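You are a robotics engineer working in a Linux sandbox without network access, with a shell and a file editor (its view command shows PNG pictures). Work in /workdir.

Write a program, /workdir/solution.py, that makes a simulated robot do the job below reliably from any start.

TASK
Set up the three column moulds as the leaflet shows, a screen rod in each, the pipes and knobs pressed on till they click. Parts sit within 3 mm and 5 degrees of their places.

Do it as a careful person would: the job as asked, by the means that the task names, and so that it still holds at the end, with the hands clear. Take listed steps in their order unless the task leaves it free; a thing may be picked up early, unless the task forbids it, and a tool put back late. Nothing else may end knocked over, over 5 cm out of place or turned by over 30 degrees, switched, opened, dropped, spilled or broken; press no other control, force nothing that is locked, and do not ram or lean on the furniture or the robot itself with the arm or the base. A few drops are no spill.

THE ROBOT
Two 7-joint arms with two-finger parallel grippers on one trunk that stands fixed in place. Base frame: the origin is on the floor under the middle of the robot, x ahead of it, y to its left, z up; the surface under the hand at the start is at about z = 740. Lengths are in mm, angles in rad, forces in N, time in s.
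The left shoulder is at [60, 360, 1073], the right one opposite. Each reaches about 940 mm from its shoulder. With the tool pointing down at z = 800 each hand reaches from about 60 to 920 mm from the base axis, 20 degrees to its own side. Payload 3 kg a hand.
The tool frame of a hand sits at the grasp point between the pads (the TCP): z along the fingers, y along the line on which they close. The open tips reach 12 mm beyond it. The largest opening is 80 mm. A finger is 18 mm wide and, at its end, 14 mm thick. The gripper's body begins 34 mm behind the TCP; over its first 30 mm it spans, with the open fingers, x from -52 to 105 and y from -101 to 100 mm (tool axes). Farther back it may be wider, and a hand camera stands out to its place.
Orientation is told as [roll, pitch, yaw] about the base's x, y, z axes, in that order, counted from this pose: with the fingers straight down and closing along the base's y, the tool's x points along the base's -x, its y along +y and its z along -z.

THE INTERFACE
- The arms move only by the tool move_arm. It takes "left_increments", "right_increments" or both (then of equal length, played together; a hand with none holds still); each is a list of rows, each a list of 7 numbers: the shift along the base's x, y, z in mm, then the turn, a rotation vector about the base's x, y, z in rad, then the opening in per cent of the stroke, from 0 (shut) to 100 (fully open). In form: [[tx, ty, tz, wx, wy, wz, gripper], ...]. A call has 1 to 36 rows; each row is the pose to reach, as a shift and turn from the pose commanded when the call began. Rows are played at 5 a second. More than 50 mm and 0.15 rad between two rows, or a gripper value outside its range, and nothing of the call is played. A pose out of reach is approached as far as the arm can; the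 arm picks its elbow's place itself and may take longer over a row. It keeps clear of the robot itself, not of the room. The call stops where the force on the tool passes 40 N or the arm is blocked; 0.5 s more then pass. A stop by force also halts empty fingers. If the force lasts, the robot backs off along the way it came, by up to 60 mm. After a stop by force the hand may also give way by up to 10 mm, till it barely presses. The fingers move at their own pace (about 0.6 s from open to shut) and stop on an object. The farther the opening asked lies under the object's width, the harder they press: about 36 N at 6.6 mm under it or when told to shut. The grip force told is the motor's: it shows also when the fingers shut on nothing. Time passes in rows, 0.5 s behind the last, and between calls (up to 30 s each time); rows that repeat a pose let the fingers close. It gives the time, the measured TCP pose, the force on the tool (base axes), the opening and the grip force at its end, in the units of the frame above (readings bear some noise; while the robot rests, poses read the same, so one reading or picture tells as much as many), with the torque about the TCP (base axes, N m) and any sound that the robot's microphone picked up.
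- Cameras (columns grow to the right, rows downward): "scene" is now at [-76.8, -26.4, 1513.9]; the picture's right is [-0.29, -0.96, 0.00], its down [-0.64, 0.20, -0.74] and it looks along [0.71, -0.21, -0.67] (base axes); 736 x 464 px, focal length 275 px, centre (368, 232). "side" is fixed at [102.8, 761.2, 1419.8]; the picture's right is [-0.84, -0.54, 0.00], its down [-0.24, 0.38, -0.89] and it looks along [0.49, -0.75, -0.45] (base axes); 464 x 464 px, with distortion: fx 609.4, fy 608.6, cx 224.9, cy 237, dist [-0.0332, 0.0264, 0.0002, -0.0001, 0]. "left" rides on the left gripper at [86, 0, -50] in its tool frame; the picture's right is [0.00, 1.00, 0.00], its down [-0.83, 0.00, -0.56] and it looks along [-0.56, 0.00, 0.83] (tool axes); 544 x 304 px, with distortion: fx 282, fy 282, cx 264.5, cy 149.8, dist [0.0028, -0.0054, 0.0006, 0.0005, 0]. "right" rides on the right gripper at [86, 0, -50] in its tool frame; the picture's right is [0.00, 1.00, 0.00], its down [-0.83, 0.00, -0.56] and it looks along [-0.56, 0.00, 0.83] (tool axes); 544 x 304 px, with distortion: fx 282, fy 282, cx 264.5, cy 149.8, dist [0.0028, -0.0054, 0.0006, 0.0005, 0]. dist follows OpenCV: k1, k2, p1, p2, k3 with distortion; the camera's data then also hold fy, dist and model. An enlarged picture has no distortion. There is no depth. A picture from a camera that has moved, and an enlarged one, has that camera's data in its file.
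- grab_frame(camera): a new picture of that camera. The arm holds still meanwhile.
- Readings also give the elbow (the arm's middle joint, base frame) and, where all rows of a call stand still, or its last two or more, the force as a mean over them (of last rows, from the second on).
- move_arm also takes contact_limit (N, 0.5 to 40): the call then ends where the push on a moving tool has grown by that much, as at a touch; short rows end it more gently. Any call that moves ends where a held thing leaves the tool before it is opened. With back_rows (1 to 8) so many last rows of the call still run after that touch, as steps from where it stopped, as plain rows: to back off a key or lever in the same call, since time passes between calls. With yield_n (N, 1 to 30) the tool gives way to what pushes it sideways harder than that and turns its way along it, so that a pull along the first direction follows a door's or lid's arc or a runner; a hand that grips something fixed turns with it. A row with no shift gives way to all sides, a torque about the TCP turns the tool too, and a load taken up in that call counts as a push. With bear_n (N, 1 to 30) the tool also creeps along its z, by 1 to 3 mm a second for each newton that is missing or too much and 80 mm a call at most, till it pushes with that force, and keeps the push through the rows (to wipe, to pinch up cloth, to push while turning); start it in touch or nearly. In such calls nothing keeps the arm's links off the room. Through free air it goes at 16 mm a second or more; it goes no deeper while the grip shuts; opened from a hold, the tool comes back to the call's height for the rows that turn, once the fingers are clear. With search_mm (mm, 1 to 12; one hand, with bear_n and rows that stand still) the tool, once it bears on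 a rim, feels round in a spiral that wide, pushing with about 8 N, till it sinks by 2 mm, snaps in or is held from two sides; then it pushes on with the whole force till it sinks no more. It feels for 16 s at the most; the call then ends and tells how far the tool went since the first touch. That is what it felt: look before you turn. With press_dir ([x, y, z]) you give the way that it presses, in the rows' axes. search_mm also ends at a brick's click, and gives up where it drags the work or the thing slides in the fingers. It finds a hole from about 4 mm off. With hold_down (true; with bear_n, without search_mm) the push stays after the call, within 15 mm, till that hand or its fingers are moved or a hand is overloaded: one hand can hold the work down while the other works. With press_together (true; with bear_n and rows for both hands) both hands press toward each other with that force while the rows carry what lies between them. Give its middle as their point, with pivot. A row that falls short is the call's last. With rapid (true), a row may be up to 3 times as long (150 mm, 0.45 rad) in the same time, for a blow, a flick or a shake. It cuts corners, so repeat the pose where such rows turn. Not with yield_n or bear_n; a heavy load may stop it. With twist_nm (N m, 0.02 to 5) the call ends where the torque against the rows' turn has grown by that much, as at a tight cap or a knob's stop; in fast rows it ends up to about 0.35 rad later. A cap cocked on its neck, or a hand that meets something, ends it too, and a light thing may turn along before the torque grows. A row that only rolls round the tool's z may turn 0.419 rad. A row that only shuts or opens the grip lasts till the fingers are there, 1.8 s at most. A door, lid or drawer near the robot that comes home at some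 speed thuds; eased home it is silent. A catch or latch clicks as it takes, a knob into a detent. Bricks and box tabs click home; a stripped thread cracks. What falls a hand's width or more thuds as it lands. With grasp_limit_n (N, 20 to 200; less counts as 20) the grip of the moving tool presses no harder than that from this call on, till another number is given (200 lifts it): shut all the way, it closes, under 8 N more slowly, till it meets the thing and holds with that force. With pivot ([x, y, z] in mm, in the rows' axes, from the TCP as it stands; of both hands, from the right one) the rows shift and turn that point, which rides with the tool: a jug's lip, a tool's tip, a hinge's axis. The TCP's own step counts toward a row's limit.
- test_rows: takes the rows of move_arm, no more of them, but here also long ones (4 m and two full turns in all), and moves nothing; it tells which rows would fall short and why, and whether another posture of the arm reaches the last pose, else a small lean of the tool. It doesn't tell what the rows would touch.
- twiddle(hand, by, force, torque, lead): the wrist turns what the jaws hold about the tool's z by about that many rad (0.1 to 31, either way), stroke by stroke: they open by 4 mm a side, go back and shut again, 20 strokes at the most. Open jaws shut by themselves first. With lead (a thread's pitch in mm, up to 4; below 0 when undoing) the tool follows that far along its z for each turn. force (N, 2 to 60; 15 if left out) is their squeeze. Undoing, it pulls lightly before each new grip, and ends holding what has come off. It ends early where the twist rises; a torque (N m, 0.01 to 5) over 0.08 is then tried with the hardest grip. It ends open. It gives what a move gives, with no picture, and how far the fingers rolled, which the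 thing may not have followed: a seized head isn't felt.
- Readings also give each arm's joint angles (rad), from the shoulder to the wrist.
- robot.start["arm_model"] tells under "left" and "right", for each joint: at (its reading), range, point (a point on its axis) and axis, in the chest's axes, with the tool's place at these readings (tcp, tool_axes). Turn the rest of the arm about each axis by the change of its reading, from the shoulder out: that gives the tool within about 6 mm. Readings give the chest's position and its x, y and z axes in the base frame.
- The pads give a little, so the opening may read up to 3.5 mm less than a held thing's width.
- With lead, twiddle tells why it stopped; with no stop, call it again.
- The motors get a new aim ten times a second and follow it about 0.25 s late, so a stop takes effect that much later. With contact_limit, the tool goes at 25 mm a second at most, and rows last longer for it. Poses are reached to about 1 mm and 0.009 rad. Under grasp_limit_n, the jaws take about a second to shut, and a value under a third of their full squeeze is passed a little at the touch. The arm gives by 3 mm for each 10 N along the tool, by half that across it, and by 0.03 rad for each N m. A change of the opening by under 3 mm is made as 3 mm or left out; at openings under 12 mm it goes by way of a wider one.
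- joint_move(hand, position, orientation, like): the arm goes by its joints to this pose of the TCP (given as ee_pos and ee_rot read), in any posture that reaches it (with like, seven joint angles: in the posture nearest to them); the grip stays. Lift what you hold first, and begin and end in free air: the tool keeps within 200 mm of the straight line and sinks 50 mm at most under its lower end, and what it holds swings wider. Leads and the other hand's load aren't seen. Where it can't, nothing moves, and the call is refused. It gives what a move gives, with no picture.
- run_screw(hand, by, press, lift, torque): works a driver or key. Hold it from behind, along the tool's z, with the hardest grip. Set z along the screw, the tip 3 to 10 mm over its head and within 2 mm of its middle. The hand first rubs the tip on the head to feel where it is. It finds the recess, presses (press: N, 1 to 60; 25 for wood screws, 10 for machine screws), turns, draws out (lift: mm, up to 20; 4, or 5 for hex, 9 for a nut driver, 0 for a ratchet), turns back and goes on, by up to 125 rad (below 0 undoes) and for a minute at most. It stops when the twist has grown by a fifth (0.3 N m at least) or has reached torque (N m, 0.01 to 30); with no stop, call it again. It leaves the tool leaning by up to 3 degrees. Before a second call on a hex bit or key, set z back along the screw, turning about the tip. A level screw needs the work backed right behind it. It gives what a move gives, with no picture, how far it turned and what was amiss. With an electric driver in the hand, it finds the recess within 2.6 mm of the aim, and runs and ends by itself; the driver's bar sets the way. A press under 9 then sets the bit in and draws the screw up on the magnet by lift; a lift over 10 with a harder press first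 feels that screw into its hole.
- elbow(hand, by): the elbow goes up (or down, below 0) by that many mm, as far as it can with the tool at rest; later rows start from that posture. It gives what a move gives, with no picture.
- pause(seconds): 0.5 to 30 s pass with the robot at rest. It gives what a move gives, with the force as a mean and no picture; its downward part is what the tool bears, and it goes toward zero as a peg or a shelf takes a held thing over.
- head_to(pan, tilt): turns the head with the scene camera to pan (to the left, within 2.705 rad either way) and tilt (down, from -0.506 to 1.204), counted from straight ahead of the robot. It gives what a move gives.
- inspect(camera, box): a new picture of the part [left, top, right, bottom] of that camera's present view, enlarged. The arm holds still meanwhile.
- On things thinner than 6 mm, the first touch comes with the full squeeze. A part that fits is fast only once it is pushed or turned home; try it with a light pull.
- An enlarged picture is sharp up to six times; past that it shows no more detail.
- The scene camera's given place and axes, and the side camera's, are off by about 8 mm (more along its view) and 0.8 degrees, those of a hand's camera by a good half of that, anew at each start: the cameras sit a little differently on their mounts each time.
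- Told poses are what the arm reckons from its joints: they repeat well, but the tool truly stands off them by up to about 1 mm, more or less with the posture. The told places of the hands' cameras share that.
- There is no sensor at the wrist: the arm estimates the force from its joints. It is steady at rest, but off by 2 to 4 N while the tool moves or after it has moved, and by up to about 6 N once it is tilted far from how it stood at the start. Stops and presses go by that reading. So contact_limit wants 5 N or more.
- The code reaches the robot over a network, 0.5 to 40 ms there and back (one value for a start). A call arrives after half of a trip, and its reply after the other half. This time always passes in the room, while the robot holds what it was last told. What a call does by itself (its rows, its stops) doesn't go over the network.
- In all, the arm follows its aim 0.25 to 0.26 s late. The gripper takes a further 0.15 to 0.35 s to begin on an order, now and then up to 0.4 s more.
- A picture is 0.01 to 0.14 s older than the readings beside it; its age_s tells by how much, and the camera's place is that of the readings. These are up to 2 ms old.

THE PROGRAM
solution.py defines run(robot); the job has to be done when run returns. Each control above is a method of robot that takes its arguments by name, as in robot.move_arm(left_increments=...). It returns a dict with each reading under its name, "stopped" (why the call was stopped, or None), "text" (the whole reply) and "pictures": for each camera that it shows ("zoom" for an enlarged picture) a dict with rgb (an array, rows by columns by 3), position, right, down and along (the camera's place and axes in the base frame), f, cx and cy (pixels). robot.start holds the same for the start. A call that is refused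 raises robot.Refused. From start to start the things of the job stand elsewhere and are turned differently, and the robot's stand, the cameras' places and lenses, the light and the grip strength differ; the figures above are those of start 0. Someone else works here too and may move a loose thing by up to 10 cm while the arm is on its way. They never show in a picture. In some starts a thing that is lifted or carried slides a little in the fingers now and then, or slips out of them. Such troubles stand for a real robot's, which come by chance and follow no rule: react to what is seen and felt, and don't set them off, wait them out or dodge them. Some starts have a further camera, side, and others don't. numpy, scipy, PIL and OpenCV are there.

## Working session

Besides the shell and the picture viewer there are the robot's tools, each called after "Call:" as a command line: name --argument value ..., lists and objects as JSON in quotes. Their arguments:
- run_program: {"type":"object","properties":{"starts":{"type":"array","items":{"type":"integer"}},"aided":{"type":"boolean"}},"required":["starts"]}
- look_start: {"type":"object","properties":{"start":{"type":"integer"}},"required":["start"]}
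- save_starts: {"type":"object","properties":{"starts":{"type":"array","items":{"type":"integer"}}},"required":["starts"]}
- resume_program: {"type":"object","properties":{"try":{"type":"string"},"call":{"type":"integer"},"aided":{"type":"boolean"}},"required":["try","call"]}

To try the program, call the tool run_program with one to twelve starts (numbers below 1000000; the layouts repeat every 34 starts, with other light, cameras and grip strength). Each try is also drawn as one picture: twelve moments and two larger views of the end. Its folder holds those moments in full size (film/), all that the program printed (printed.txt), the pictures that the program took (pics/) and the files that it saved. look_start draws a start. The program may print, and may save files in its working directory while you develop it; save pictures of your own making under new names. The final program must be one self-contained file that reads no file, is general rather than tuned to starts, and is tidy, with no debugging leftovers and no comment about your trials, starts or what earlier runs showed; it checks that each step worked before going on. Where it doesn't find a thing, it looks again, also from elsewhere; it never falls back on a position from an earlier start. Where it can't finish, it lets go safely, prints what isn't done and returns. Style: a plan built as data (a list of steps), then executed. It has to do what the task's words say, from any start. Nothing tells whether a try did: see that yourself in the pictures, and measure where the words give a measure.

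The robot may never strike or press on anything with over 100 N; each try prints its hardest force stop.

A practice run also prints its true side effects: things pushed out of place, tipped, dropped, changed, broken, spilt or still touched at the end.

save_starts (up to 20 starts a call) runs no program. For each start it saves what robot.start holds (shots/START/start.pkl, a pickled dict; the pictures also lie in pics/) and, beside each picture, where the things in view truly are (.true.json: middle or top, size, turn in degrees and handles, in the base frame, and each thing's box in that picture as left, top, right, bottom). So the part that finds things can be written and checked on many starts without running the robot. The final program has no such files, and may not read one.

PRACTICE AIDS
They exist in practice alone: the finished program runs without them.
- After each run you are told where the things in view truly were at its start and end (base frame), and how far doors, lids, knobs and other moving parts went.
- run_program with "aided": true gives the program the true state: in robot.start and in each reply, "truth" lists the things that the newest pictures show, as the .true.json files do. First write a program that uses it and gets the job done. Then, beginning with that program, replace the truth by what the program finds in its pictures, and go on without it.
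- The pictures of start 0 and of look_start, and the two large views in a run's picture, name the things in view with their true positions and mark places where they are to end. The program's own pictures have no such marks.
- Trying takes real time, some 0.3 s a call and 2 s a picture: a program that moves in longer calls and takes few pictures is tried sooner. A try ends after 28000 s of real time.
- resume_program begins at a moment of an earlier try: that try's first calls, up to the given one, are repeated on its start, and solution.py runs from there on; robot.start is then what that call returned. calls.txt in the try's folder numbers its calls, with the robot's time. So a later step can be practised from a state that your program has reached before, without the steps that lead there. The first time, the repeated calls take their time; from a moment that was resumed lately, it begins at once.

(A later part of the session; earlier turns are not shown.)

```bash
cd /workdir; ls; ls src dev; wc -l src/*; cat src/a_shapes.py
```

```text
dev
lay.py
pics
runs
shots
solution.py
src
start0
dev:
cal.pkl
cal1.py
cal2.py
cal3.py
chk.py
chk2.py
clutter.pkl
env.py
exp1.py
exp2.py
exp3.py
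exp4.py
exp5.py
explib.py
geo.py
he.pkl
mont.py
prof.py
shp.py
stats1.py
stats2.py
stats3.py
t1.py
t2.py
t3.py
t4.py
t5.py
t6.py
t7.py
t8.py
t9.py
x0.npy

src:
a_shapes.py
b_vision.py
c_bench.py
d_arm.py
e_plan.py
  197 src/a_shapes.py
  280 src/b_vision.py
  129 src/c_bench.py
  239 src/d_arm.py
  147 src/e_plan.py
  992 total
"""Sets up the three column moulds: bungs, pipes, yoke, screen rods, lids and knobs.

Lengths are in mm and poses are 4 x 4 matrices in the robot's base frame. The parts are found
by fitting their outlines to pictures from the hand cameras, which are first calibrated on the
fixed base plate. Each part is looked at again between the fingers and over its place.
"""
from collections import namedtuple
from itertools import product

import cv2
import numpy as np
from numpy.linalg import inv, norm
from scipy import ndimage
from scipy.spatial import ConvexHull, cKDTree
from scipy.spatial.transform import Rotation

BENCH = 740.0


# ---------------------------------------------------------------- geometry

def shift(x=0.0, y=0.0, z=0.0):
    pose = np.eye(4)
    pose[:3, 3] = x, y, z
    return pose


def spin(x=0.0, y=0.0, z=0.0):
    pose = np.eye(4)
    pose[:3, :3] = Rotation.from_rotvec([x, y, z]).as_matrix()
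    return pose


def turn_of(pose):
    return Rotation.from_matrix(pose[:3, :3]).as_rotvec()


def place_of(pose):
    return pose[:3, 3].copy()


def tilt_of(pose):
    return np.arccos(np.clip(pose[2, 2], -1, 1))


def heading_of(pose):
    return np.arctan2(-pose[0, 1], pose[1, 1])


def apply(pose, points):
    return np.asarray(points) @ pose[:3, :3].T + pose[:3, 3]


def ramp(value, low, high):
    return np.clip((value - low) / (high - low), 0, 1)


def wrap(angle, period=2 * np.pi):
    return (angle + period / 2) % period - period / 2


DOWN = np.diag([-1.0, 1.0, -1.0, 1.0])


def tool_pose(x, y, z, yaw=0.0, lean=0.0):
    """The tool pointing down, leant about the line on which the fingers close."""
    return shift(x, y, z) @ spin(z=yaw) @ spin(y=lean) @ DOWN


def circle(radius, z, x=0.0, y=0.0):
    angle = np.linspace(0, 2 * np.pi, 64, endpoint=False)
    return np.c_[x + radius * np.cos(angle), y + radius * np.sin(angle), np.full(64, float(z))]


def lathe(profile, x=0.0, y=0.0):
    return np.vstack([circle(radius, z, x, y) for radius, z in profile])


def cuboid(xs, ys, zs):
    return np.array(list(product(xs, ys, zs)), float)


def skin(corners, step=5.0):
    """Points spread over the surface of a convex piece."""
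    planes = np.unique(ConvexHull(corners).equations.round(3), axis=0)
    axes = [np.linspace(a, b, int((b - a) / step) + 2)
            for a, b in zip(corners.min(0), corners.max(0))]
    grid = cuboid(*axes)
    heights = grid @ planes[:, :3].T + planes[:, 3]
    height = heights.max(1)
    onto = grid - height[:, None] * planes[heights.argmax(1), :3]
    return onto[abs(height) < step / 2]


def resample(loop, step):
    closed = np.vstack([loop, loop[:1]])
    along = np.r_[0, np.cumsum(norm(np.diff(closed, axis=0), axis=1))]
    marks = np.linspace(0, along[-1], max(12, int(along[-1] / step)), endpoint=False)
    return np.column_stack([np.interp(marks, along, column) for column in closed.T])


# ---------------------------------------------------------------- the parts

# Colours, told by log red/green (a), log blue/green (b) and log brightness (v), all counted
# from the colour of the bench.
TINTS = {
    "orange": lambda a, b, v: ramp(a, 0.35, 0.6) * ramp(b, -0.1, -0.3),
    "ochre": lambda a, b, v: ramp(a, 0.15, 0.3) * ramp(a, 0.7, 0.55) * ramp(b, -0.25, -0.45),
    "pink": lambda a, b, v: ramp(a, 0.2, 0.45) * ramp(b, -0.15, 0.0),
    "blue": lambda a, b, v: ramp(b - a, 0.15, 1.0),
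    "green": lambda a, b, v: ramp(a + b, -0.15, -0.35) * ramp(a, 0.02, -0.08),
    "black": lambda a, b, v: ramp(v, -0.1, -1.8),
    "pale": lambda a, b, v: ramp(a - b, 0.07, 0.17) * ramp(a - b, 0.65, 0.45)
    * ramp(a, 0.0, 0.05) * ramp(v, -0.25, 0.45),
    "bright": lambda a, b, v: 2.5 * v,
}

# A way to hold a part: the width between the pads, the gap left on each side before closing,
# the least height of the finger tips above the part's foot, the place along the part, the turn
# of the hand, how far the fingers stay short of the middle, and whether the part can be set in
# its place when held so.
Hold = namedtuple("Hold", "width gap low y yaw short final", defaults=(0.0, 0.0, 0.0, True))
ROUND = tuple(np.radians(np.arange(0, 360, 15)))


class Shape:
    """A part as convex pieces, with bores through it and rims that show on its faces."""

    def __init__(self, name, tint, pieces, level, metal=(), bores=(), rims=(), holds=(),
                 turns=ROUND):
        self.name, self.tint, self.level = name, tint, level
        self.pieces = [(piece, tint) for piece in pieces] + [(piece, None) for piece in metal]
        self.bores, self.rims, self.holds, self.turns = bores, rims, holds, turns
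        self.round = turns is ROUND
        self.cloud = np.vstack([skin(piece) for piece, _ in self.pieces])
        self.height = self.cloud[:, 2].max()


def bore(radius, low, high, y=0.0):
    return circle(radius, low, y=y), circle(radius, high, y=y)


# A rim is a circle, the side of it that is brighter (1 inside, -1 outside), and the way it faces.
PITCH, POST, PLATE = 80.0, 128.0, 18.0
SOCKETS = (PITCH, 0.0, -PITCH)
BASE = Shape(
    "base", "green", [cuboid((-37.85, 37.85), (-144.8, 144.8), (0.6, PLATE))], PLATE,
    metal=[lathe(profile, y=y) for y in (POST, -POST)
           for profile in ([(8, PLATE), (8, 90)], [(4, 90), (4, 104), (2, 107.2)])],
    rims=[(circle(15.5, PLATE, y=y), -1, 1) for y in SOCKETS]
    + [(circle(3.75, PLATE + 1.7, x, y), 1, 1) for x in (28, -28) for y in (135, -135)],
    turns=(0, np.pi))
BUNG = Shape(
    "bung", "orange",
    [lathe([(13, 0), (15, 2), (15, 10)]), lathe([(27, 10), (28, 11), (28, 21), (27, 22)]),
     lathe([(22, 22), (22, 30), (19.5, 34)])], 19,
    holds=[Hold(44, 9, 23), Hold(56, 9, 13), Hold(56, 10, 4, short=7, final=False)])
PIPE = Shape(
    "pipe", "pale", [lathe([(24.7, 0), (25, 0.3), (25, 109.7), (24.7, 110)])], 110, bores=[bore(22.3, 0, 110)],
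    rims=[(circle(22.3, 110), -1, 1), (circle(22.3, 0), -1, -1)],
    holds=[Hold(50, 9, 84)])
YOKE = Shape(
    "yoke", "ochre",
    [cuboid((-11.8, 11.8), ys, (0, 10))
     for ys in ((-140.7, -108), (-52, -28), (28, 52), (108, 140.7))]
    + [lathe([(32.1, 0), (33, 0.9), (33, 9.1), (32.1, 10)], y=y) for y in SOCKETS], 8,
    bores=[bore(26, 0.9, 9.1, y) for y in SOCKETS] + [bore(5.2, 0, 10, y) for y in (POST, -POST)],
    holds=[Hold(66, 7, 2.5, yaw=np.pi / 2)]
    + [Hold(31, 9, 2.5, PITCH / 2, yaw, final=False) for yaw in (0, np.pi)],
    turns=(0, np.pi))
ROD = Shape(
    "rod", "pink", [lathe([(21.5, 0), (21.5, 4)])], 3,
    metal=[lathe([(3, 4), (3, 139), (1.5, 142)])], holds=[Hold(6, 12, 106)])
LID = Shape(
    "lid", "blue",
    [lathe([(19.8, 0), (21.8, 2.8), (21.8, 8)]), lathe([(27, 8), (28, 9), (28, 19), (27, 20)])], 15,
    rims=[(circle(3.7, 20), -1, 1)], holds=[Hold(56, 9, 11)])
KNOB = Shape(
    "knob", "black",
    [lathe([(11.2, 0), (11.5, 0.5), (11.5, 13), (10.4, 17.5), (7.3, 20.5), (2.6, 22)])], 11,
    holds=[Hold(23, 9, 3)])
KIT = {PIPE: 3, ROD: 3, YOKE: 1, BUNG: 3, LID: 3, KNOB: 3}


class Thing:
    def __init__(self, shape, pose):
        self.shape, self.pose = shape, pose
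        self.seated = shape is BASE

    def cloud(self):
        return apply(self.pose, self.shape.cloud)


def finger_boxes(opening):
    return [((-x, x), tuple(sorted((side * opening / 2, side * (opening / 2 + thick)))), zs)
            for side in (1, -1) for x, thick, zs in ((9, 15, (-6, 12)), (10.5, 28, (-34, -6)))]
```

```bash
cd /workdir; cat src/b_vision.py
```

```text
# ---------------------------------------------------------------- vision

CELL = 2.0
XS, YS = np.arange(480, 1040, CELL), np.arange(-880, 320, CELL)
CELLS = np.stack(np.meshgrid(XS, YS, [0.0], indexing="ij"), -1)[:, :, 0].astype(np.float32)
Edges = namedtuple("Edges", "points slopes gaps weights clear")


class Match(namedtuple("Match", "seen share")):
    """How much of a thing's outline a view can judge, and the share of that which it shows."""

    @property
    def merit(self):
        return self.seen * self.share


def fill(image, outline, value):
    corners = np.int32(np.clip(outline, -2e4, 2e4) * 16)
    cv2.fillConvexPoly(image, corners, value, shift=4)


def hull_of(pixels):
    return cv2.convexHull(np.float32(pixels), returnPoints=False)[:, 0]


def blot(size, hulls, holes):
    """The mask of some convex outlines, less what shows through both ends of each hole."""
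    mask = np.zeros(size, np.uint8)
    for hull in hulls:
        fill(mask, hull, 1)
    for ends in holes:
        first, second = (blot(size, [end], ()) for end in ends)
        mask[cv2.erode(first & second, np.ones((2, 2))) > 0] = 0
    return mask


def sample(image, pixels):
    pixels = np.float32(np.clip(pixels, -1e4, 1e4))
    return cv2.remap(image, pixels[..., 0], pixels[..., 1], cv2.INTER_LINEAR,
                     borderMode=cv2.BORDER_REPLICATE)


class Camera:
    """What is learnt about a hand's camera: how it is off its told pose, and the bench's colour."""

    def __init__(self):
        self.error = np.eye(4)
        self.bench = None


class View:
    """A picture with the pose of the camera and of the fingers that show in it."""

    def __init__(self, camera, picture, tool, opening):
        self.camera, self.tool = camera, tool
        self.f = picture["f"]
        self.centre = np.array([picture["cx"], picture["cy"]]) - 0.5
        rgb = np.ascontiguousarray(picture["rgb"])
        if picture.get("dist") is not None:
            lens = np.array([[self.f, 0, self.centre[0]], [0, self.f, self.centre[1]], [0, 0, 1]])
            maps = cv2.initUndistortRectifyMap(lens, np.array(picture["dist"], float), None, lens,
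                                               rgb.shape[1::-1], cv2.CV_32FC2)[0]
            rgb = sample(rgb, maps)
        self.rgb, self.size = np.float32(rgb), rgb.shape[:2]
        axes = np.column_stack([picture[name] for name in ("right", "down", "along")])
        self.told = shift(*picture["position"]) @ spin(*turn_of(axes))
        self.fingers = [apply(tool, cuboid(*(np.add(span, (-1.5, 1.5)) for span in box)))
                        for box in finger_boxes(opening)]
        if camera.bench is None:
            camera.bench = self.bench_colour()
        self.bench = camera.bench
        a, b, v = self.colours(cv2.blur(self.rgb, (3, 3))[::3, ::3])
        bare = np.hypot(a, b) < 0.06
        if bare.mean() > 0.05:
            self.bench = camera.bench * np.exp(np.clip(np.median(v[bare]), -0.4, 0.5))

    def pose(self):
        return self.told @ self.camera.error

    def project(self, points):
        """The pixels at which points show; those behind the camera land far outside."""
        local = apply(inv(self.pose()), points)
        return self.centre + self.f * local[..., :2] / np.maximum(local[..., 2:], 2.0)

    def inside(self, pixels, margin=0):
        return ((pixels > margin) & (pixels < np.array(self.size[::-1]) - 1 - margin)).all(-1)

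    def bench_colour(self):
        pixels = self.project(CELLS[40:180:3, ::3] + (0, 0, BENCH))
        colours = sample(cv2.blur(self.rgb, (3, 3)), pixels)[self.inside(pixels)]
        logs = np.log(colours + 6)
        hues = logs[:, ::2] - logs[:, 1:2]
        crowd = cKDTree(hues).query_ball_point(hues, 0.04, return_length=True)
        return np.median(colours[norm(hues - hues[crowd.argmax()], axis=1) < 0.06], axis=0)

    def colours(self, rgb):
        red, green, blue = np.moveaxis(np.log((rgb + 6) / (self.bench + 6)), -1, 0)
        return red - green, blue - green, (red + green + blue) / 3

    def mask(self, thing, pieces):
        corners = [self.project(apply(thing.pose, piece)) for piece in pieces]
        holes = [[self.project(apply(thing.pose, end)) for end in ends]
                 for ends in thing.shape.bores]
        return blot(self.size, [pixels[hull_of(pixels)] for pixels in corners], holes)

    def cover(self, things):
        """For each pixel, the top height of the tallest piece or finger that shows in it."""
        tops = np.zeros(self.size, np.float32)
        for thing in things:
            if not self.inside(self.project(thing.cloud()[::7]), -30).any():
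                continue
            pieces = [piece for piece, _ in thing.shape.pieces]
            for group in [pieces] if thing.shape.bores else [[piece] for piece in pieces]:
                top = apply(thing.pose, np.vstack(group))[:, 2].max()
                np.maximum(tops, self.mask(thing, group) * np.float32(top), out=tops)
        for finger in self.fingers:
            pixels = self.project(finger)
            fill(tops, pixels[hull_of(pixels)], 1e4)
        return cv2.dilate(tops, np.ones((5, 5)))

    def outline(self, thing):
        """Yields the tint, points, pixels and outward normals of a thing's edges in this view."""
        shape, eye = thing.shape, place_of(self.pose())
        loops = []
        for piece, tint in shape.pieces:
            points = apply(thing.pose, piece)
            loops.append((points[hull_of(self.project(points))], 1, tint))
        loops += [(apply(thing.pose, end), -1, shape.tint) for ends in shape.bores for end in ends]
        for rim, side, facing in shape.rims:
            points = apply(thing.pose, rim)
            if facing * (eye - points[0]) @ thing.pose[:3, 2] > 0:
                loops.append((points, side, "bright"))
        own = self.mask(thing, [piece for piece, _ in shape.pieces])
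        groups = {}
        for loop, side, tint in loops:
            points = resample(loop, 1.5 if shape.round else 2.5)
            pixels = self.project(points)
            ahead = np.roll(pixels, -1, 0) - np.roll(pixels, 1, 0)
            normals = ahead[:, ::-1] * (1, -1) / (norm(ahead, axis=1)[:, None] + 1e-9)
            normals *= side * np.sign(((pixels - pixels.mean(0)) * normals).sum())
            free = sample(own, (pixels + 2 * normals)[None])[0] == 0
            groups.setdefault(tint, []).append(
                np.c_[points, pixels, normals][free | (tint == "bright")])
        for tint, parts in groups.items():
            table = np.vstack(parts)
            if len(table):
                yield tint, table[:, :3], table[:, 3:5], table[:, 5:]

    def edges(self, thing, window, cover):
        """Looks for the thing's edges within a window (mm) of where its pose puts them."""
        to_camera, found, total = inv(self.pose()), [], 0
        for tint, points, pixels, normals in self.outline(thing):
            total += len(points) * (tint is not None)
            keep = self.inside(pixels, 4) & (sample(cover, pixels[None])[0] < points[:, 2] + 3)
            if not keep.any():
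                continue
            points, pixels, normals = points[keep], pixels[keep], normals[keep]
            local = apply(to_camera, points)
            grain = local[:, 2] / self.f
            gaps, weights, clear = self.search(pixels, normals, window / np.median(grain), tint)
            slopes = np.c_[normals, -(normals * local[:, :2]).sum(1) / local[:, 2]]
            found.append((points, slopes, gaps * grain, weights * (1 if tint else 0.3), clear))
        if not found:
            return None, 0.0
        edges = Edges(*(np.concatenate(column) for column in zip(*found)))
        return edges, edges.clear.sum() / max(total, 1)

    def search(self, pixels, normals, window, tint):
        """The offset of the best edge along each normal, its weight, and whether it tells."""
        window = max(window, 1.5)
        steps = np.arange(-window - 4, window + 4.1, 0.5)
        lines = pixels[:, None] + steps[:, None] * normals[:, None]
        across = (normals[:, ::-1] * (1, -1))[:, None]
        profile = sum(sample(self.rgb, lines + k * across) for k in (-1, 0, 1)) / 3
        rise = 2 * norm(ndimage.gaussian_filter1d(profile, 1.6, axis=1, order=1), axis=2)
        contrast, clear = np.ones_like(rise), np.zeros(len(pixels), bool)
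        if tint:
            level = ndimage.uniform_filter1d(TINTS[tint](*self.colours(profile)), 3, axis=1)
            contrast = np.clip(np.roll(level, 5, 1) - np.roll(level, -5, 1), 0, 1)
            middle = len(steps) // 2
            clear = (level[:, middle + 5:].min(1) < 0.5) | (tint == "bright")
        before, after = np.roll(rise, 1, 1), np.roll(rise, -1, 1)
        peak = (rise >= before) & (rise > after) & (abs(steps) <= window + 1)
        merit = peak * np.sqrt(rise) * (contrast + 0.05) * np.exp(-0.5 * (steps / window) ** 2)
        best = np.arange(len(pixels)), merit.argmax(1)
        bend = np.minimum(before[best] - 2 * rise[best] + after[best], -1e-6)
        gaps = steps[best[1]] + np.clip(0.25 * (before[best] - after[best]) / bend, -0.5, 0.5)
        weights = peak[best] * ramp(rise[best], 1.0, 5.0) * ramp(contrast[best], 0.02, 0.3)
        return gaps, weights, clear

    def match(self, thing, others):
        grain = norm(place_of(thing.pose) - place_of(self.pose())) / self.f
        near = max(0.7, 1.1 * grain)
        cover = self.cover([other for other in others if other is not thing])
        edges, seen = self.edges(thing, near, cover)
        if edges is None or edges.clear.sum() < 12:
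            return Match(0.0, 0.0)
        return Match(seen, ((abs(edges.gaps) < near) & (edges.weights > 0.3))[edges.clear].mean())

    def from_above(self, image, height):
        """An image of this view laid onto the grid of cells at a height, and where it is valid."""
        pixels = self.project(CELLS + np.float32((0, 0, height)))
        return sample(np.float32(image), pixels), self.inside(pixels)


def fit(views, things, others, spread, windows, frame=None, camera_spread=(0,) * 6):
    """Moves things, and the camera if it is given a spread, till the outlines lie on the edges.

    A spread tells how far each of three shifts and three turns is expected to be off, along the
    base's axes at the thing's foot unless a frame is given.
    """
    camera, error = views[0].camera, views[0].camera.error
    starts = [thing.pose for thing in things]
    frames = [shift(*place_of(pose)) if frame is None else frame for pose in starts]
    scale = np.r_[camera_spread, np.tile(spread, len(things))]
    covers = {(view, thing): view.cover([other for other in others if other is not thing])
              for view in views for thing in things}
    state = np.zeros(len(scale))
    for window in windows:
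        rows, gaps, weights = [], [], []
        for (view, thing), cover in covers.items():
            edges, _ = view.edges(thing, window, cover)
            if edges is None:
                continue
            k = things.index(thing)
            own = edges.slopes @ view.pose()[:3, :3].T @ frames[k][:3, :3]
            block = np.zeros((len(own), len(scale)))
            block[:, :3] = -edges.slopes
            block[:, 3:6] = -np.cross(apply(inv(view.pose()), edges.points), edges.slopes)
            block[:, 6 * k + 6:6 * k + 9] = own
            block[:, 6 * k + 9:6 * k + 12] = np.cross(apply(inv(frames[k]), edges.points), own)
            rows.append(block * scale)
            gaps.append(edges.gaps)
            weights.append(edges.weights)
        if not rows:
            return
        rows, gaps, weights = np.vstack(rows), np.concatenate(gaps), np.concatenate(weights)
        step = np.zeros(len(scale))
        for slack in (1.0, 0.5, 0.3, 0.3):
            trust = 4 * weights / (1 + ((gaps - rows @ step) / (slack * window)) ** 2)
            trust /= max(1.0, window) ** 2
            step = np.linalg.solve(rows.T * trust @ rows + np.eye(len(scale)),
                                   rows.T * trust @ gaps - state)
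        state += step
        moves = [shift(*move[:3]) @ spin(*move[3:]) for move in (state * scale).reshape(-1, 6)]
        camera.error = error @ moves[0]
        for thing, start, axes, move in zip(things, starts, frames, moves[1:]):
            thing.pose = axes @ move @ inv(axes) @ start


def template(shape, pose):
    """A filter that answers to the shape seen from above, with other colours round it."""
    half = int((norm(apply(pose, shape.cloud)[:, :2], axis=1).max() + 12) / CELL)

    def flat(points):
        return apply(pose, points)[:, 1::-1] / CELL + half

    pieces = [flat(piece) for piece, tint in shape.pieces if tint]
    body = blot((2 * half + 1,) * 2, [piece[hull_of(piece)] for piece in pieces],
                [[flat(end) for end in ends] for ends in shape.bores])
    away = ndimage.distance_transform_edt(body == 0) * CELL
    border = (away > 3) & (away < 11)
    return np.float32(body / body.sum() - border / border.sum())


def candidates(view, shape, floor, most=6):
    """Likely poses of a shape standing on the bench, the best first."""
    tint = TINTS[shape.tint](*view.colours(view.rgb))
    image, valid = view.from_above(np.minimum(2 * tint, 1), floor + shape.level)
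    image *= valid
    poses = [spin(z=yaw) for yaw in ([0] if shape.round else np.radians(np.arange(-90, 90, 4)))]
    scores = np.array([cv2.filter2D(image, -1, template(shape, pose)) for pose in poses])
    best, found = scores.max(0), []
    while len(found) < most and best.max() > 0.15:
        i, j = np.unravel_index(best.argmax(), best.shape)
        found.append(shift(XS[i], YS[j], floor) @ poses[scores[:, i, j].argmax()])
        cv2.circle(best, (int(j), int(i)), int((20 if shape.round else 50) / CELL), 0, -1)
    return found
```

```bash
cd /workdir; cat src/c_bench.py; cat src/d_arm.py
```

```text
# ---------------------------------------------------------------- the bench

RESTING = (5, 5, 0, 0, 0, 0.05)
CLUTTER_HEIGHT = 72.0
SHEET_SLOPE = 1.8


class Bench:
    """Where the base and the parts are, and what else stands on the bench."""

    def __init__(self, base):
        self.base, self.things = base, [base]
        self.floor = base.pose[2, 3]
        self.front = self.back = None
        self.clutter = np.zeros((0, 3))

    def loose(self, shape=None):
        return [thing for thing in self.things
                if not thing.seated and shape in (None, thing.shape)]

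    def missing(self, shape):
        return KIT[shape] - sum(thing.shape is shape for thing in self.things)

    def cloud(self, without=()):
        return np.vstack([self.clutter]
                         + [thing.cloud() for thing in self.things if thing not in without])

    def holds(self, points, margin=0.0):
        """Whether points lie over the open part of the bench."""
        column = np.clip(np.int32((points[..., 1] - YS[0]) / CELL), 0, len(YS) - 1)
        x = points[..., 0]
        return (x > self.front[column] + margin) & (x < self.back[column] - margin)

    def find_edges(self, views):
        """Finds how far the bare bench reaches to the front and to the back."""
        on_base = apply(inv(self.base.pose), CELLS)[..., :2]
        bare = (abs(on_base) < BASE.cloud.max(0)[:2] + 4).all(-1)
        for view in views:
            image, valid = view.from_above(self.sort_pixels(view)[0], self.floor)
            bare |= valid & (image > 0.5)
        labels, _ = ndimage.label(ndimage.binary_opening(bare, np.ones((3, 3))))
        bare = labels == np.bincount(labels[labels > 0]).argmax()
        back = ndimage.grey_closing(np.where(bare, XS[:, None], XS[0]).max(0), 45)
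        self.back = ndimage.grey_opening(back, 25)
        front = np.where(bare, XS[:, None], XS[-1]).min(0)
        self.front = ndimage.grey_opening(front, 45)

    @staticmethod
    def sort_pixels(view):
        """Masks of bare bench and of brown card, which lies flat."""
        a, b, v = view.colours(cv2.GaussianBlur(view.rgb, (0, 0), 1.2))
        bare = (a - b < 0.07 + 0.3 * np.clip(v, 0, 0.3)) & (a - b > -0.4) & (abs(a + b) < 0.2)
        return bare, (a - b > 0.5) & (v > 0)

    def map_clutter(self, views):
        """Makes a cloud of all that is no part: boxes, card, and the sheets that lean behind."""
        shape = CELLS.shape[:2]
        seen, bare, card = (np.zeros((2, *shape), bool) for _ in range(3))
        for view in views:
            shown = view.cover(self.things) == 0
            layers = np.dstack([shown, *self.sort_pixels(view)])
            for k, height in enumerate((0, CLUTTER_HEIGHT)):
                image, valid = view.from_above(layers, self.floor + height)
                valid &= image[..., 0] > 0.9
                seen[k] |= valid
                bare[k] |= valid & (image[..., 1] > 0.5)
                card[k] |= valid & (image[..., 2] > 0.5)
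        within, patch = self.holds(CELLS, 4), np.ones((9, 9))
        solid = seen & ~bare & ~card
        feet = ndimage.binary_opening(solid[0] & within, patch)
        boxes = ndimage.binary_opening(solid[1], patch) & within
        boxes &= ndimage.maximum_filter(feet, (23, 9), origin=(-9, 0))
        labels, count = ndimage.label(boxes)
        cells = [np.argwhere(labels == label + 1)[:, ::-1] for label in range(count)]
        boxes = blot(shape, [some[hull_of(some)] for some in cells if len(some) > 400], ())
        heights = np.clip((XS[:, None] - self.back) * SHEET_SLOPE, 0, 304)
        heights[:, self.back <= XS[0]] = 304
        heights[:, seen[0].mean(0) < 0.1] = 0
        heights = np.maximum(heights, 2.0 * ndimage.binary_opening(card[0] & ~bare[0], patch))
        heights = np.maximum(heights, CLUTTER_HEIGHT * boxes)
        tops = ndimage.maximum_filter(heights, 3)[::4, ::4, None]
        lows = ndimage.minimum_filter(tops, 3)
        levels = np.arange(0, 300, 8.0)
        i, j, k = np.nonzero((tops > 0) & (levels <= tops) & (levels > lows - 8))
        self.clutter = np.c_[XS[4 * i], YS[4 * j], self.floor + levels[k]]

    def locate(self, views, thing, instead=None):
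        """Fits a thing that rests on the bench to the views, and tells how well it matches."""
        others = [other for other in self.things if other is not instead]
        fit(views, [thing], others, RESTING, (6, 4, 2.5, 1.5, 1))
        return max((view.match(thing, others) for view in views), key=lambda match: match.merit)

    def confirm(self, views, things):
        """Looks for things where they were, and forgets those that are plainly gone."""
        for thing in things:
            near = [view for view in views if view.match(thing, self.things).seen > 0.3]
            if not near:
                continue
            trial = Thing(thing.shape, thing.pose)
            match = self.locate(near, trial, thing)
            if match.share > 0.55:
                thing.pose = trial.pose
            elif match.seen > 0.55 and match.share < 0.4:
                self.things.remove(thing)

    def search(self, views):
        """Looks for the parts whose places are not known."""
        for shape in KIT:
            if not self.missing(shape):
                continue
            trials = []
            for view in views:
                for pose in candidates(view, shape, self.floor):
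                    if self.holds(place_of(pose)):
                        trial = Thing(shape, pose)
                        trials.append((self.locate([view], trial), trial))
            for match, trial in sorted(trials, key=lambda pair: -pair[0].merit):
                if (self.missing(shape) and match.share > 0.55 and match.merit > 0.35
                        and self.has_room(trial)):
                    self.locate(views, trial)
                    self.things.append(trial)

    def has_room(self, thing):
        """Whether a thing could be where it seems to be, without sharing space with another."""
        solid = self.cloud()
        gaps = cKDTree(solid[solid[:, 2] > self.floor + 3]).query(thing.cloud())[0]
        return (gaps < 3).mean() < 0.06


# ---------------------------------------------------------------- the arms

class Trouble(Exception):
    """A step went wrong; the bench is looked at again and the step is tried anew."""


class Stuck(Exception):
    """The job cannot go on."""


CAMERA_PLACE = (86.1, 0.0, -50.3)
WIDEST = 80.0
ROW_SHIFT, ROW_TURN = 45.0, 0.13
# The hand's body, a block on its side and its camera, as boxes in the tool frame.
BODY = [((-25, 25), (-104, 104), (-64, -34)), ((-35, 35), (-104, 104), (-100, -64)),
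        ((-56, -25), (-20, 20), (-85, -47)), ((25, 113), (-20, 20), (-88, -46))]
FLANGE, WRIST_OFFSET, STRETCH, LINK_RADIUS, YAW_MIDDLE, YAW_PLAY = 207, 88, 719.4, 56, 0.76, 2.68
ROOMY, FAR = 18.0, 30.0


def box_gap(points, boxes):
    """The least distance from points to boxes, told up to FAR."""
    low, high = np.moveaxis(np.array(boxes, float), -1, 0)
    points = points[((points > low.min(0) - FAR) & (points < high.max(0) + FAR)).all(1)][:, None]
    outside = np.maximum(np.maximum(low - points, points - high), 0)
    return np.sqrt((outside ** 2).sum(-1).min(initial=FAR ** 2))


def line_gap(points, start, end):
    way, points = end - start, points - start
    along = np.clip(points @ way / (way @ way), 0, 1)
    return np.sqrt(((points - along[:, None] * way) ** 2).sum(1).min(initial=1e6))


def unit(vector):
    return vector / norm(vector)


class Arm:
    """One arm with its hand and camera, and the part that it holds."""

    def __init__(self, robot, side):
        self.robot, self.side, self.reply = robot, side, robot.start
        self.sign = 1 if side == "left" else -1
        self.shoulder = np.add(robot.start["chest position"], (60, 360 * self.sign, 0))
        self.camera, self.wide = Camera(), robot.start["pictures"][side]
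        self.bias = np.zeros(3)
        self.bias = self.wide["position"] - apply(self.pose(), CAMERA_PLACE)
        self.aim, self.opening = self.pose(), WIDEST
        self.load = self.held = self.hold = None

    def reading(self, name):
        return np.array(self.reply[f"{self.side}_{name}"], float)

    def pose(self):
        roll, pitch, yaw = self.reading("ee_rot")
        place = shift(*self.reading("ee_pos") + self.bias)
        return place @ spin(z=yaw) @ spin(y=pitch) @ spin(x=roll) @ DOWN

    def grips(self, hold):
        return hold.width - 5 < self.reading("gripper_width") < hold.width + 3

    # -- where the arm can be

    def wrist(self, tool):
        along = tool[:3, 2]
        flange = tool[:3, 3] - FLANGE * along
        out = flange - self.shoulder
        return flange - WRIST_OFFSET * unit(out - along * (out @ along))

    def yaw(self, tool):
        """The hand's heading, and how far that is from the middle of the last joint's range."""
        x, y, _ = tool[:3, 3] - self.shoulder
        middle = np.arctan2(y, x) - self.sign * YAW_MIDDLE
        off = wrap(heading_of(tool) - middle)
        return middle + off, abs(off)

    def slack(self, tool):
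        """How much farther than this pose the arm could stretch; below zero if out of reach."""
        return STRETCH - norm(self.wrist(tool) - self.shoulder)

    def clearance(self, tool, opening, cloud, floor):
        """The least distance from hand, wrist and forearm to a cloud; zero if on the bench."""
        boxes = BODY + finger_boxes(opening)
        low, high = np.moveaxis(np.array(boxes, float), -1, 0)
        lowest = tool[2, 3] + np.minimum(low * tool[2, :3], high * tool[2, :3]).sum(1)
        wrist = self.wrist(tool)
        if lowest.min() < floor + 2 or min(*lowest[:len(BODY)], wrist[2] - 60) < floor + 5:
            return 0.0
        back = unit(self.shoulder - wrist)
        across = 75 * unit(np.cross(back, tool[:3, 2]))
        flange = apply(tool, (0, 0, -FLANGE))
        links = [(apply(tool, (0, 0, -150)), flange), (wrist - across, wrist + across),
                 (wrist, wrist + 150 * back)]
        high_up = cloud[cloud[:, 2] > min(wrist[2], links[0][0][2]) - LINK_RADIUS - FAR - 20]
        return min(box_gap(apply(inv(tool), cloud), boxes),
                   *(line_gap(high_up, *link) - LINK_RADIUS for link in links))

    def sweep(self, start, end, bow=0.0):
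        """Poses from one to another, turning the way that the last joint allows."""
        ends = []
        for pose in (start, end):
            yaw = self.yaw(pose)[0]
            ends.append(np.r_[place_of(pose), yaw, turn_of(spin(z=-yaw) @ pose @ DOWN)])
        way = ends[1] - ends[0]
        rows = max((norm(way[:3]) + np.pi * bow) / ROW_SHIFT, norm(way[3:]) / ROW_TURN)
        poses = []
        for share in np.linspace(0, 1, int(rows) + 2):
            now = ends[0] + share * way
            now[:2] += bow * np.sin(np.pi * share) * unit(self.shoulder[:2] - now[:2])
            poses.append(shift(*now[:3]) @ spin(z=now[3]) @ spin(*now[4:]) @ DOWN)
        return poses

    def passes(self, tool, opening, cloud, floor):
        if self.slack(tool) < 1:
            return False
        if self.load:
            part, own = tool @ self.held, self.load.shape.cloud
            if (apply(part, own)[:, 2].min() < floor + ROOMY
                    or box_gap(apply(inv(part), cloud), [np.c_[own.min(0), own.max(0)]]) < ROOMY):
                return False
        return self.clearance(tool, opening, cloud, floor) > ROOMY

    def route(self, goal, opening, cloud, floor):
        """The lowest way up, across and down to a goal that keeps clear of a cloud."""
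        start = self.aim
        ways = product(range(0, 330, 25), (0, 80, 160))
        for rise, bow in sorted(ways, key=sum):
            level = max(start[2, 3], goal[2, 3]) + rise
            ends = [shift(z=level - pose[2, 3]) @ pose for pose in (start, goal)]
            across = self.sweep(*ends, bow)
            if all(self.passes(pose, opening, cloud, floor) for pose in across):
                return self.sweep(start, ends[0])[1:] + across + self.sweep(ends[1], goal)
        return None

    # -- moving

    def play(self, poses, **options):
        """Moves through poses; tells why the move was stopped, if it was."""
        while poses:
            rows = []
            for pose in poses[:36]:
                turn = turn_of(pose @ inv(self.aim))
                if rows and norm(turn) > 2.6:
                    break
                row = np.r_[place_of(pose) - place_of(self.aim), turn, 100 * self.opening / WIDEST]
                rows.append(row.tolist())
            self.reply = self.robot.move_arm(**{f"{self.side}_increments": rows}, **options)
            if self.reply["stopped"]:
                self.aim = self.pose()
                return self.reply["stopped"]
            self.aim, poses = poses[len(rows) - 1], poses[len(rows):]
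        return None

    def check_load(self):
        if self.load and not self.grips(self.hold):
            raise Trouble(f"the {self.load.shape.name} left the fingers")

    def follow(self, poses):
        stopped = self.play(poses + poses[-1:])
        self.check_load()
        if stopped:
            raise Trouble(f"the {self.side} arm was stopped on its way")

    def go(self, goal):
        self.follow(self.sweep(self.aim, goal)[1:])

    def nudge(self, goal):
        """Moves by what the readings tell to be missing to a goal."""
        now = self.pose()
        turned = spin(*turn_of(goal @ inv(now))) @ shift(*-place_of(self.aim)) @ self.aim
        self.go(shift(*place_of(self.aim) + place_of(goal) - place_of(now)) @ turned)

    def travel(self, goal, bench, opening=None):
        cloud, floor = (bench.cloud(), bench.floor) if bench else (np.zeros((0, 3)), BENCH)
        self.opening = self.opening if opening is None else opening
        poses = self.route(goal, max(self.opening, self.reading("gripper_width")), cloud, floor)
        if poses is None:
            raise Trouble(f"no clear way for the {self.side} arm")
        self.follow(poses)
        if norm(place_of(self.pose()) - place_of(goal)) > 2:
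            self.nudge(goal)
        error = inv(goal) @ self.pose()
        if norm(place_of(error)) > 5 or norm(turn_of(error)) > 0.04:
            raise Trouble(f"the {self.side} arm fell short of its goal")

    def lower(self, depth, limit=7.0):
        """Goes straight down till it is there or touches something; tells if it got there."""
        goal, rest, stop = shift(z=-depth) @ self.aim, self.reading("force"), np.inf
        for _ in range(5):
            count = int(abs(self.aim[2, 3] - goal[2, 3]) / 5) + 1
            steps = np.linspace(self.aim[2, 3] - goal[2, 3], 0, count + 1)[1:]
            stopped = self.play([shift(z=step) @ goal for step in steps], contact_limit=limit)
            self.check_load()
            if not stopped:
                return True
            height = self.aim[2, 3]
            self.aim = shift(z=height - goal[2, 3]) @ goal
            if norm(self.reading("force") - rest) > 4 or height > stop - 1.5:
                break
            stop = height
        return False

    def press(self, force):
        """Bears straight down; tells whether something snapped home."""
        self.play([self.aim] * 8, bear_n=force, press_dir=[0, 0, -1])
        self.aim = shift(z=self.pose()[2, 3] - self.aim[2, 3]) @ self.aim
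        return self.heard("snap", "click")

    def heard(self, *sounds):
        lines = [line for line in self.reply["text"].splitlines() if line.startswith("heard")]
        return any(sound in line for line in lines for sound in sounds)

    def set_opening(self, opening):
        self.opening = min(opening, WIDEST)
        self.play([self.aim] * 3)

    # -- looking

    def look(self, points=None):
        """Takes a picture, enlarged round some points if they are given."""
        tool, width = self.pose(), self.reading("gripper_width")
        if points is None:
            picture = self.robot.grab_frame(camera=self.side)["pictures"][self.side]
            return View(self.camera, picture, tool, width)
        mount = shift(*CAMERA_PLACE) @ spin(y=-0.596) @ spin(z=np.pi / 2) @ self.camera.error
        local = apply(inv(tool @ mount), points)
        pixels = self.wide["f"] * local[:, :2] / np.maximum(local[:, 2:], 2.0)
        pixels += self.wide["cx"], self.wide["cy"]
        size = np.array(self.wide["rgb"].shape[1::-1])
        half = size / 2 * np.clip((np.ptp(np.clip(pixels, 0, size), axis=0) + 24) / size,
                                  1 / 6, 1).max()
        middle = (np.clip(pixels.min(0), 0, size) + np.clip(pixels.max(0), 0, size)) / 2
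        middle = np.clip(middle, half, size - half)
        box = [int(round(edge)) for edge in (*middle - half, *middle + half)]
        picture = self.robot.inspect(camera=self.side, box=box)["pictures"]["zoom"]
        return View(self.camera, picture, tool, width)
```

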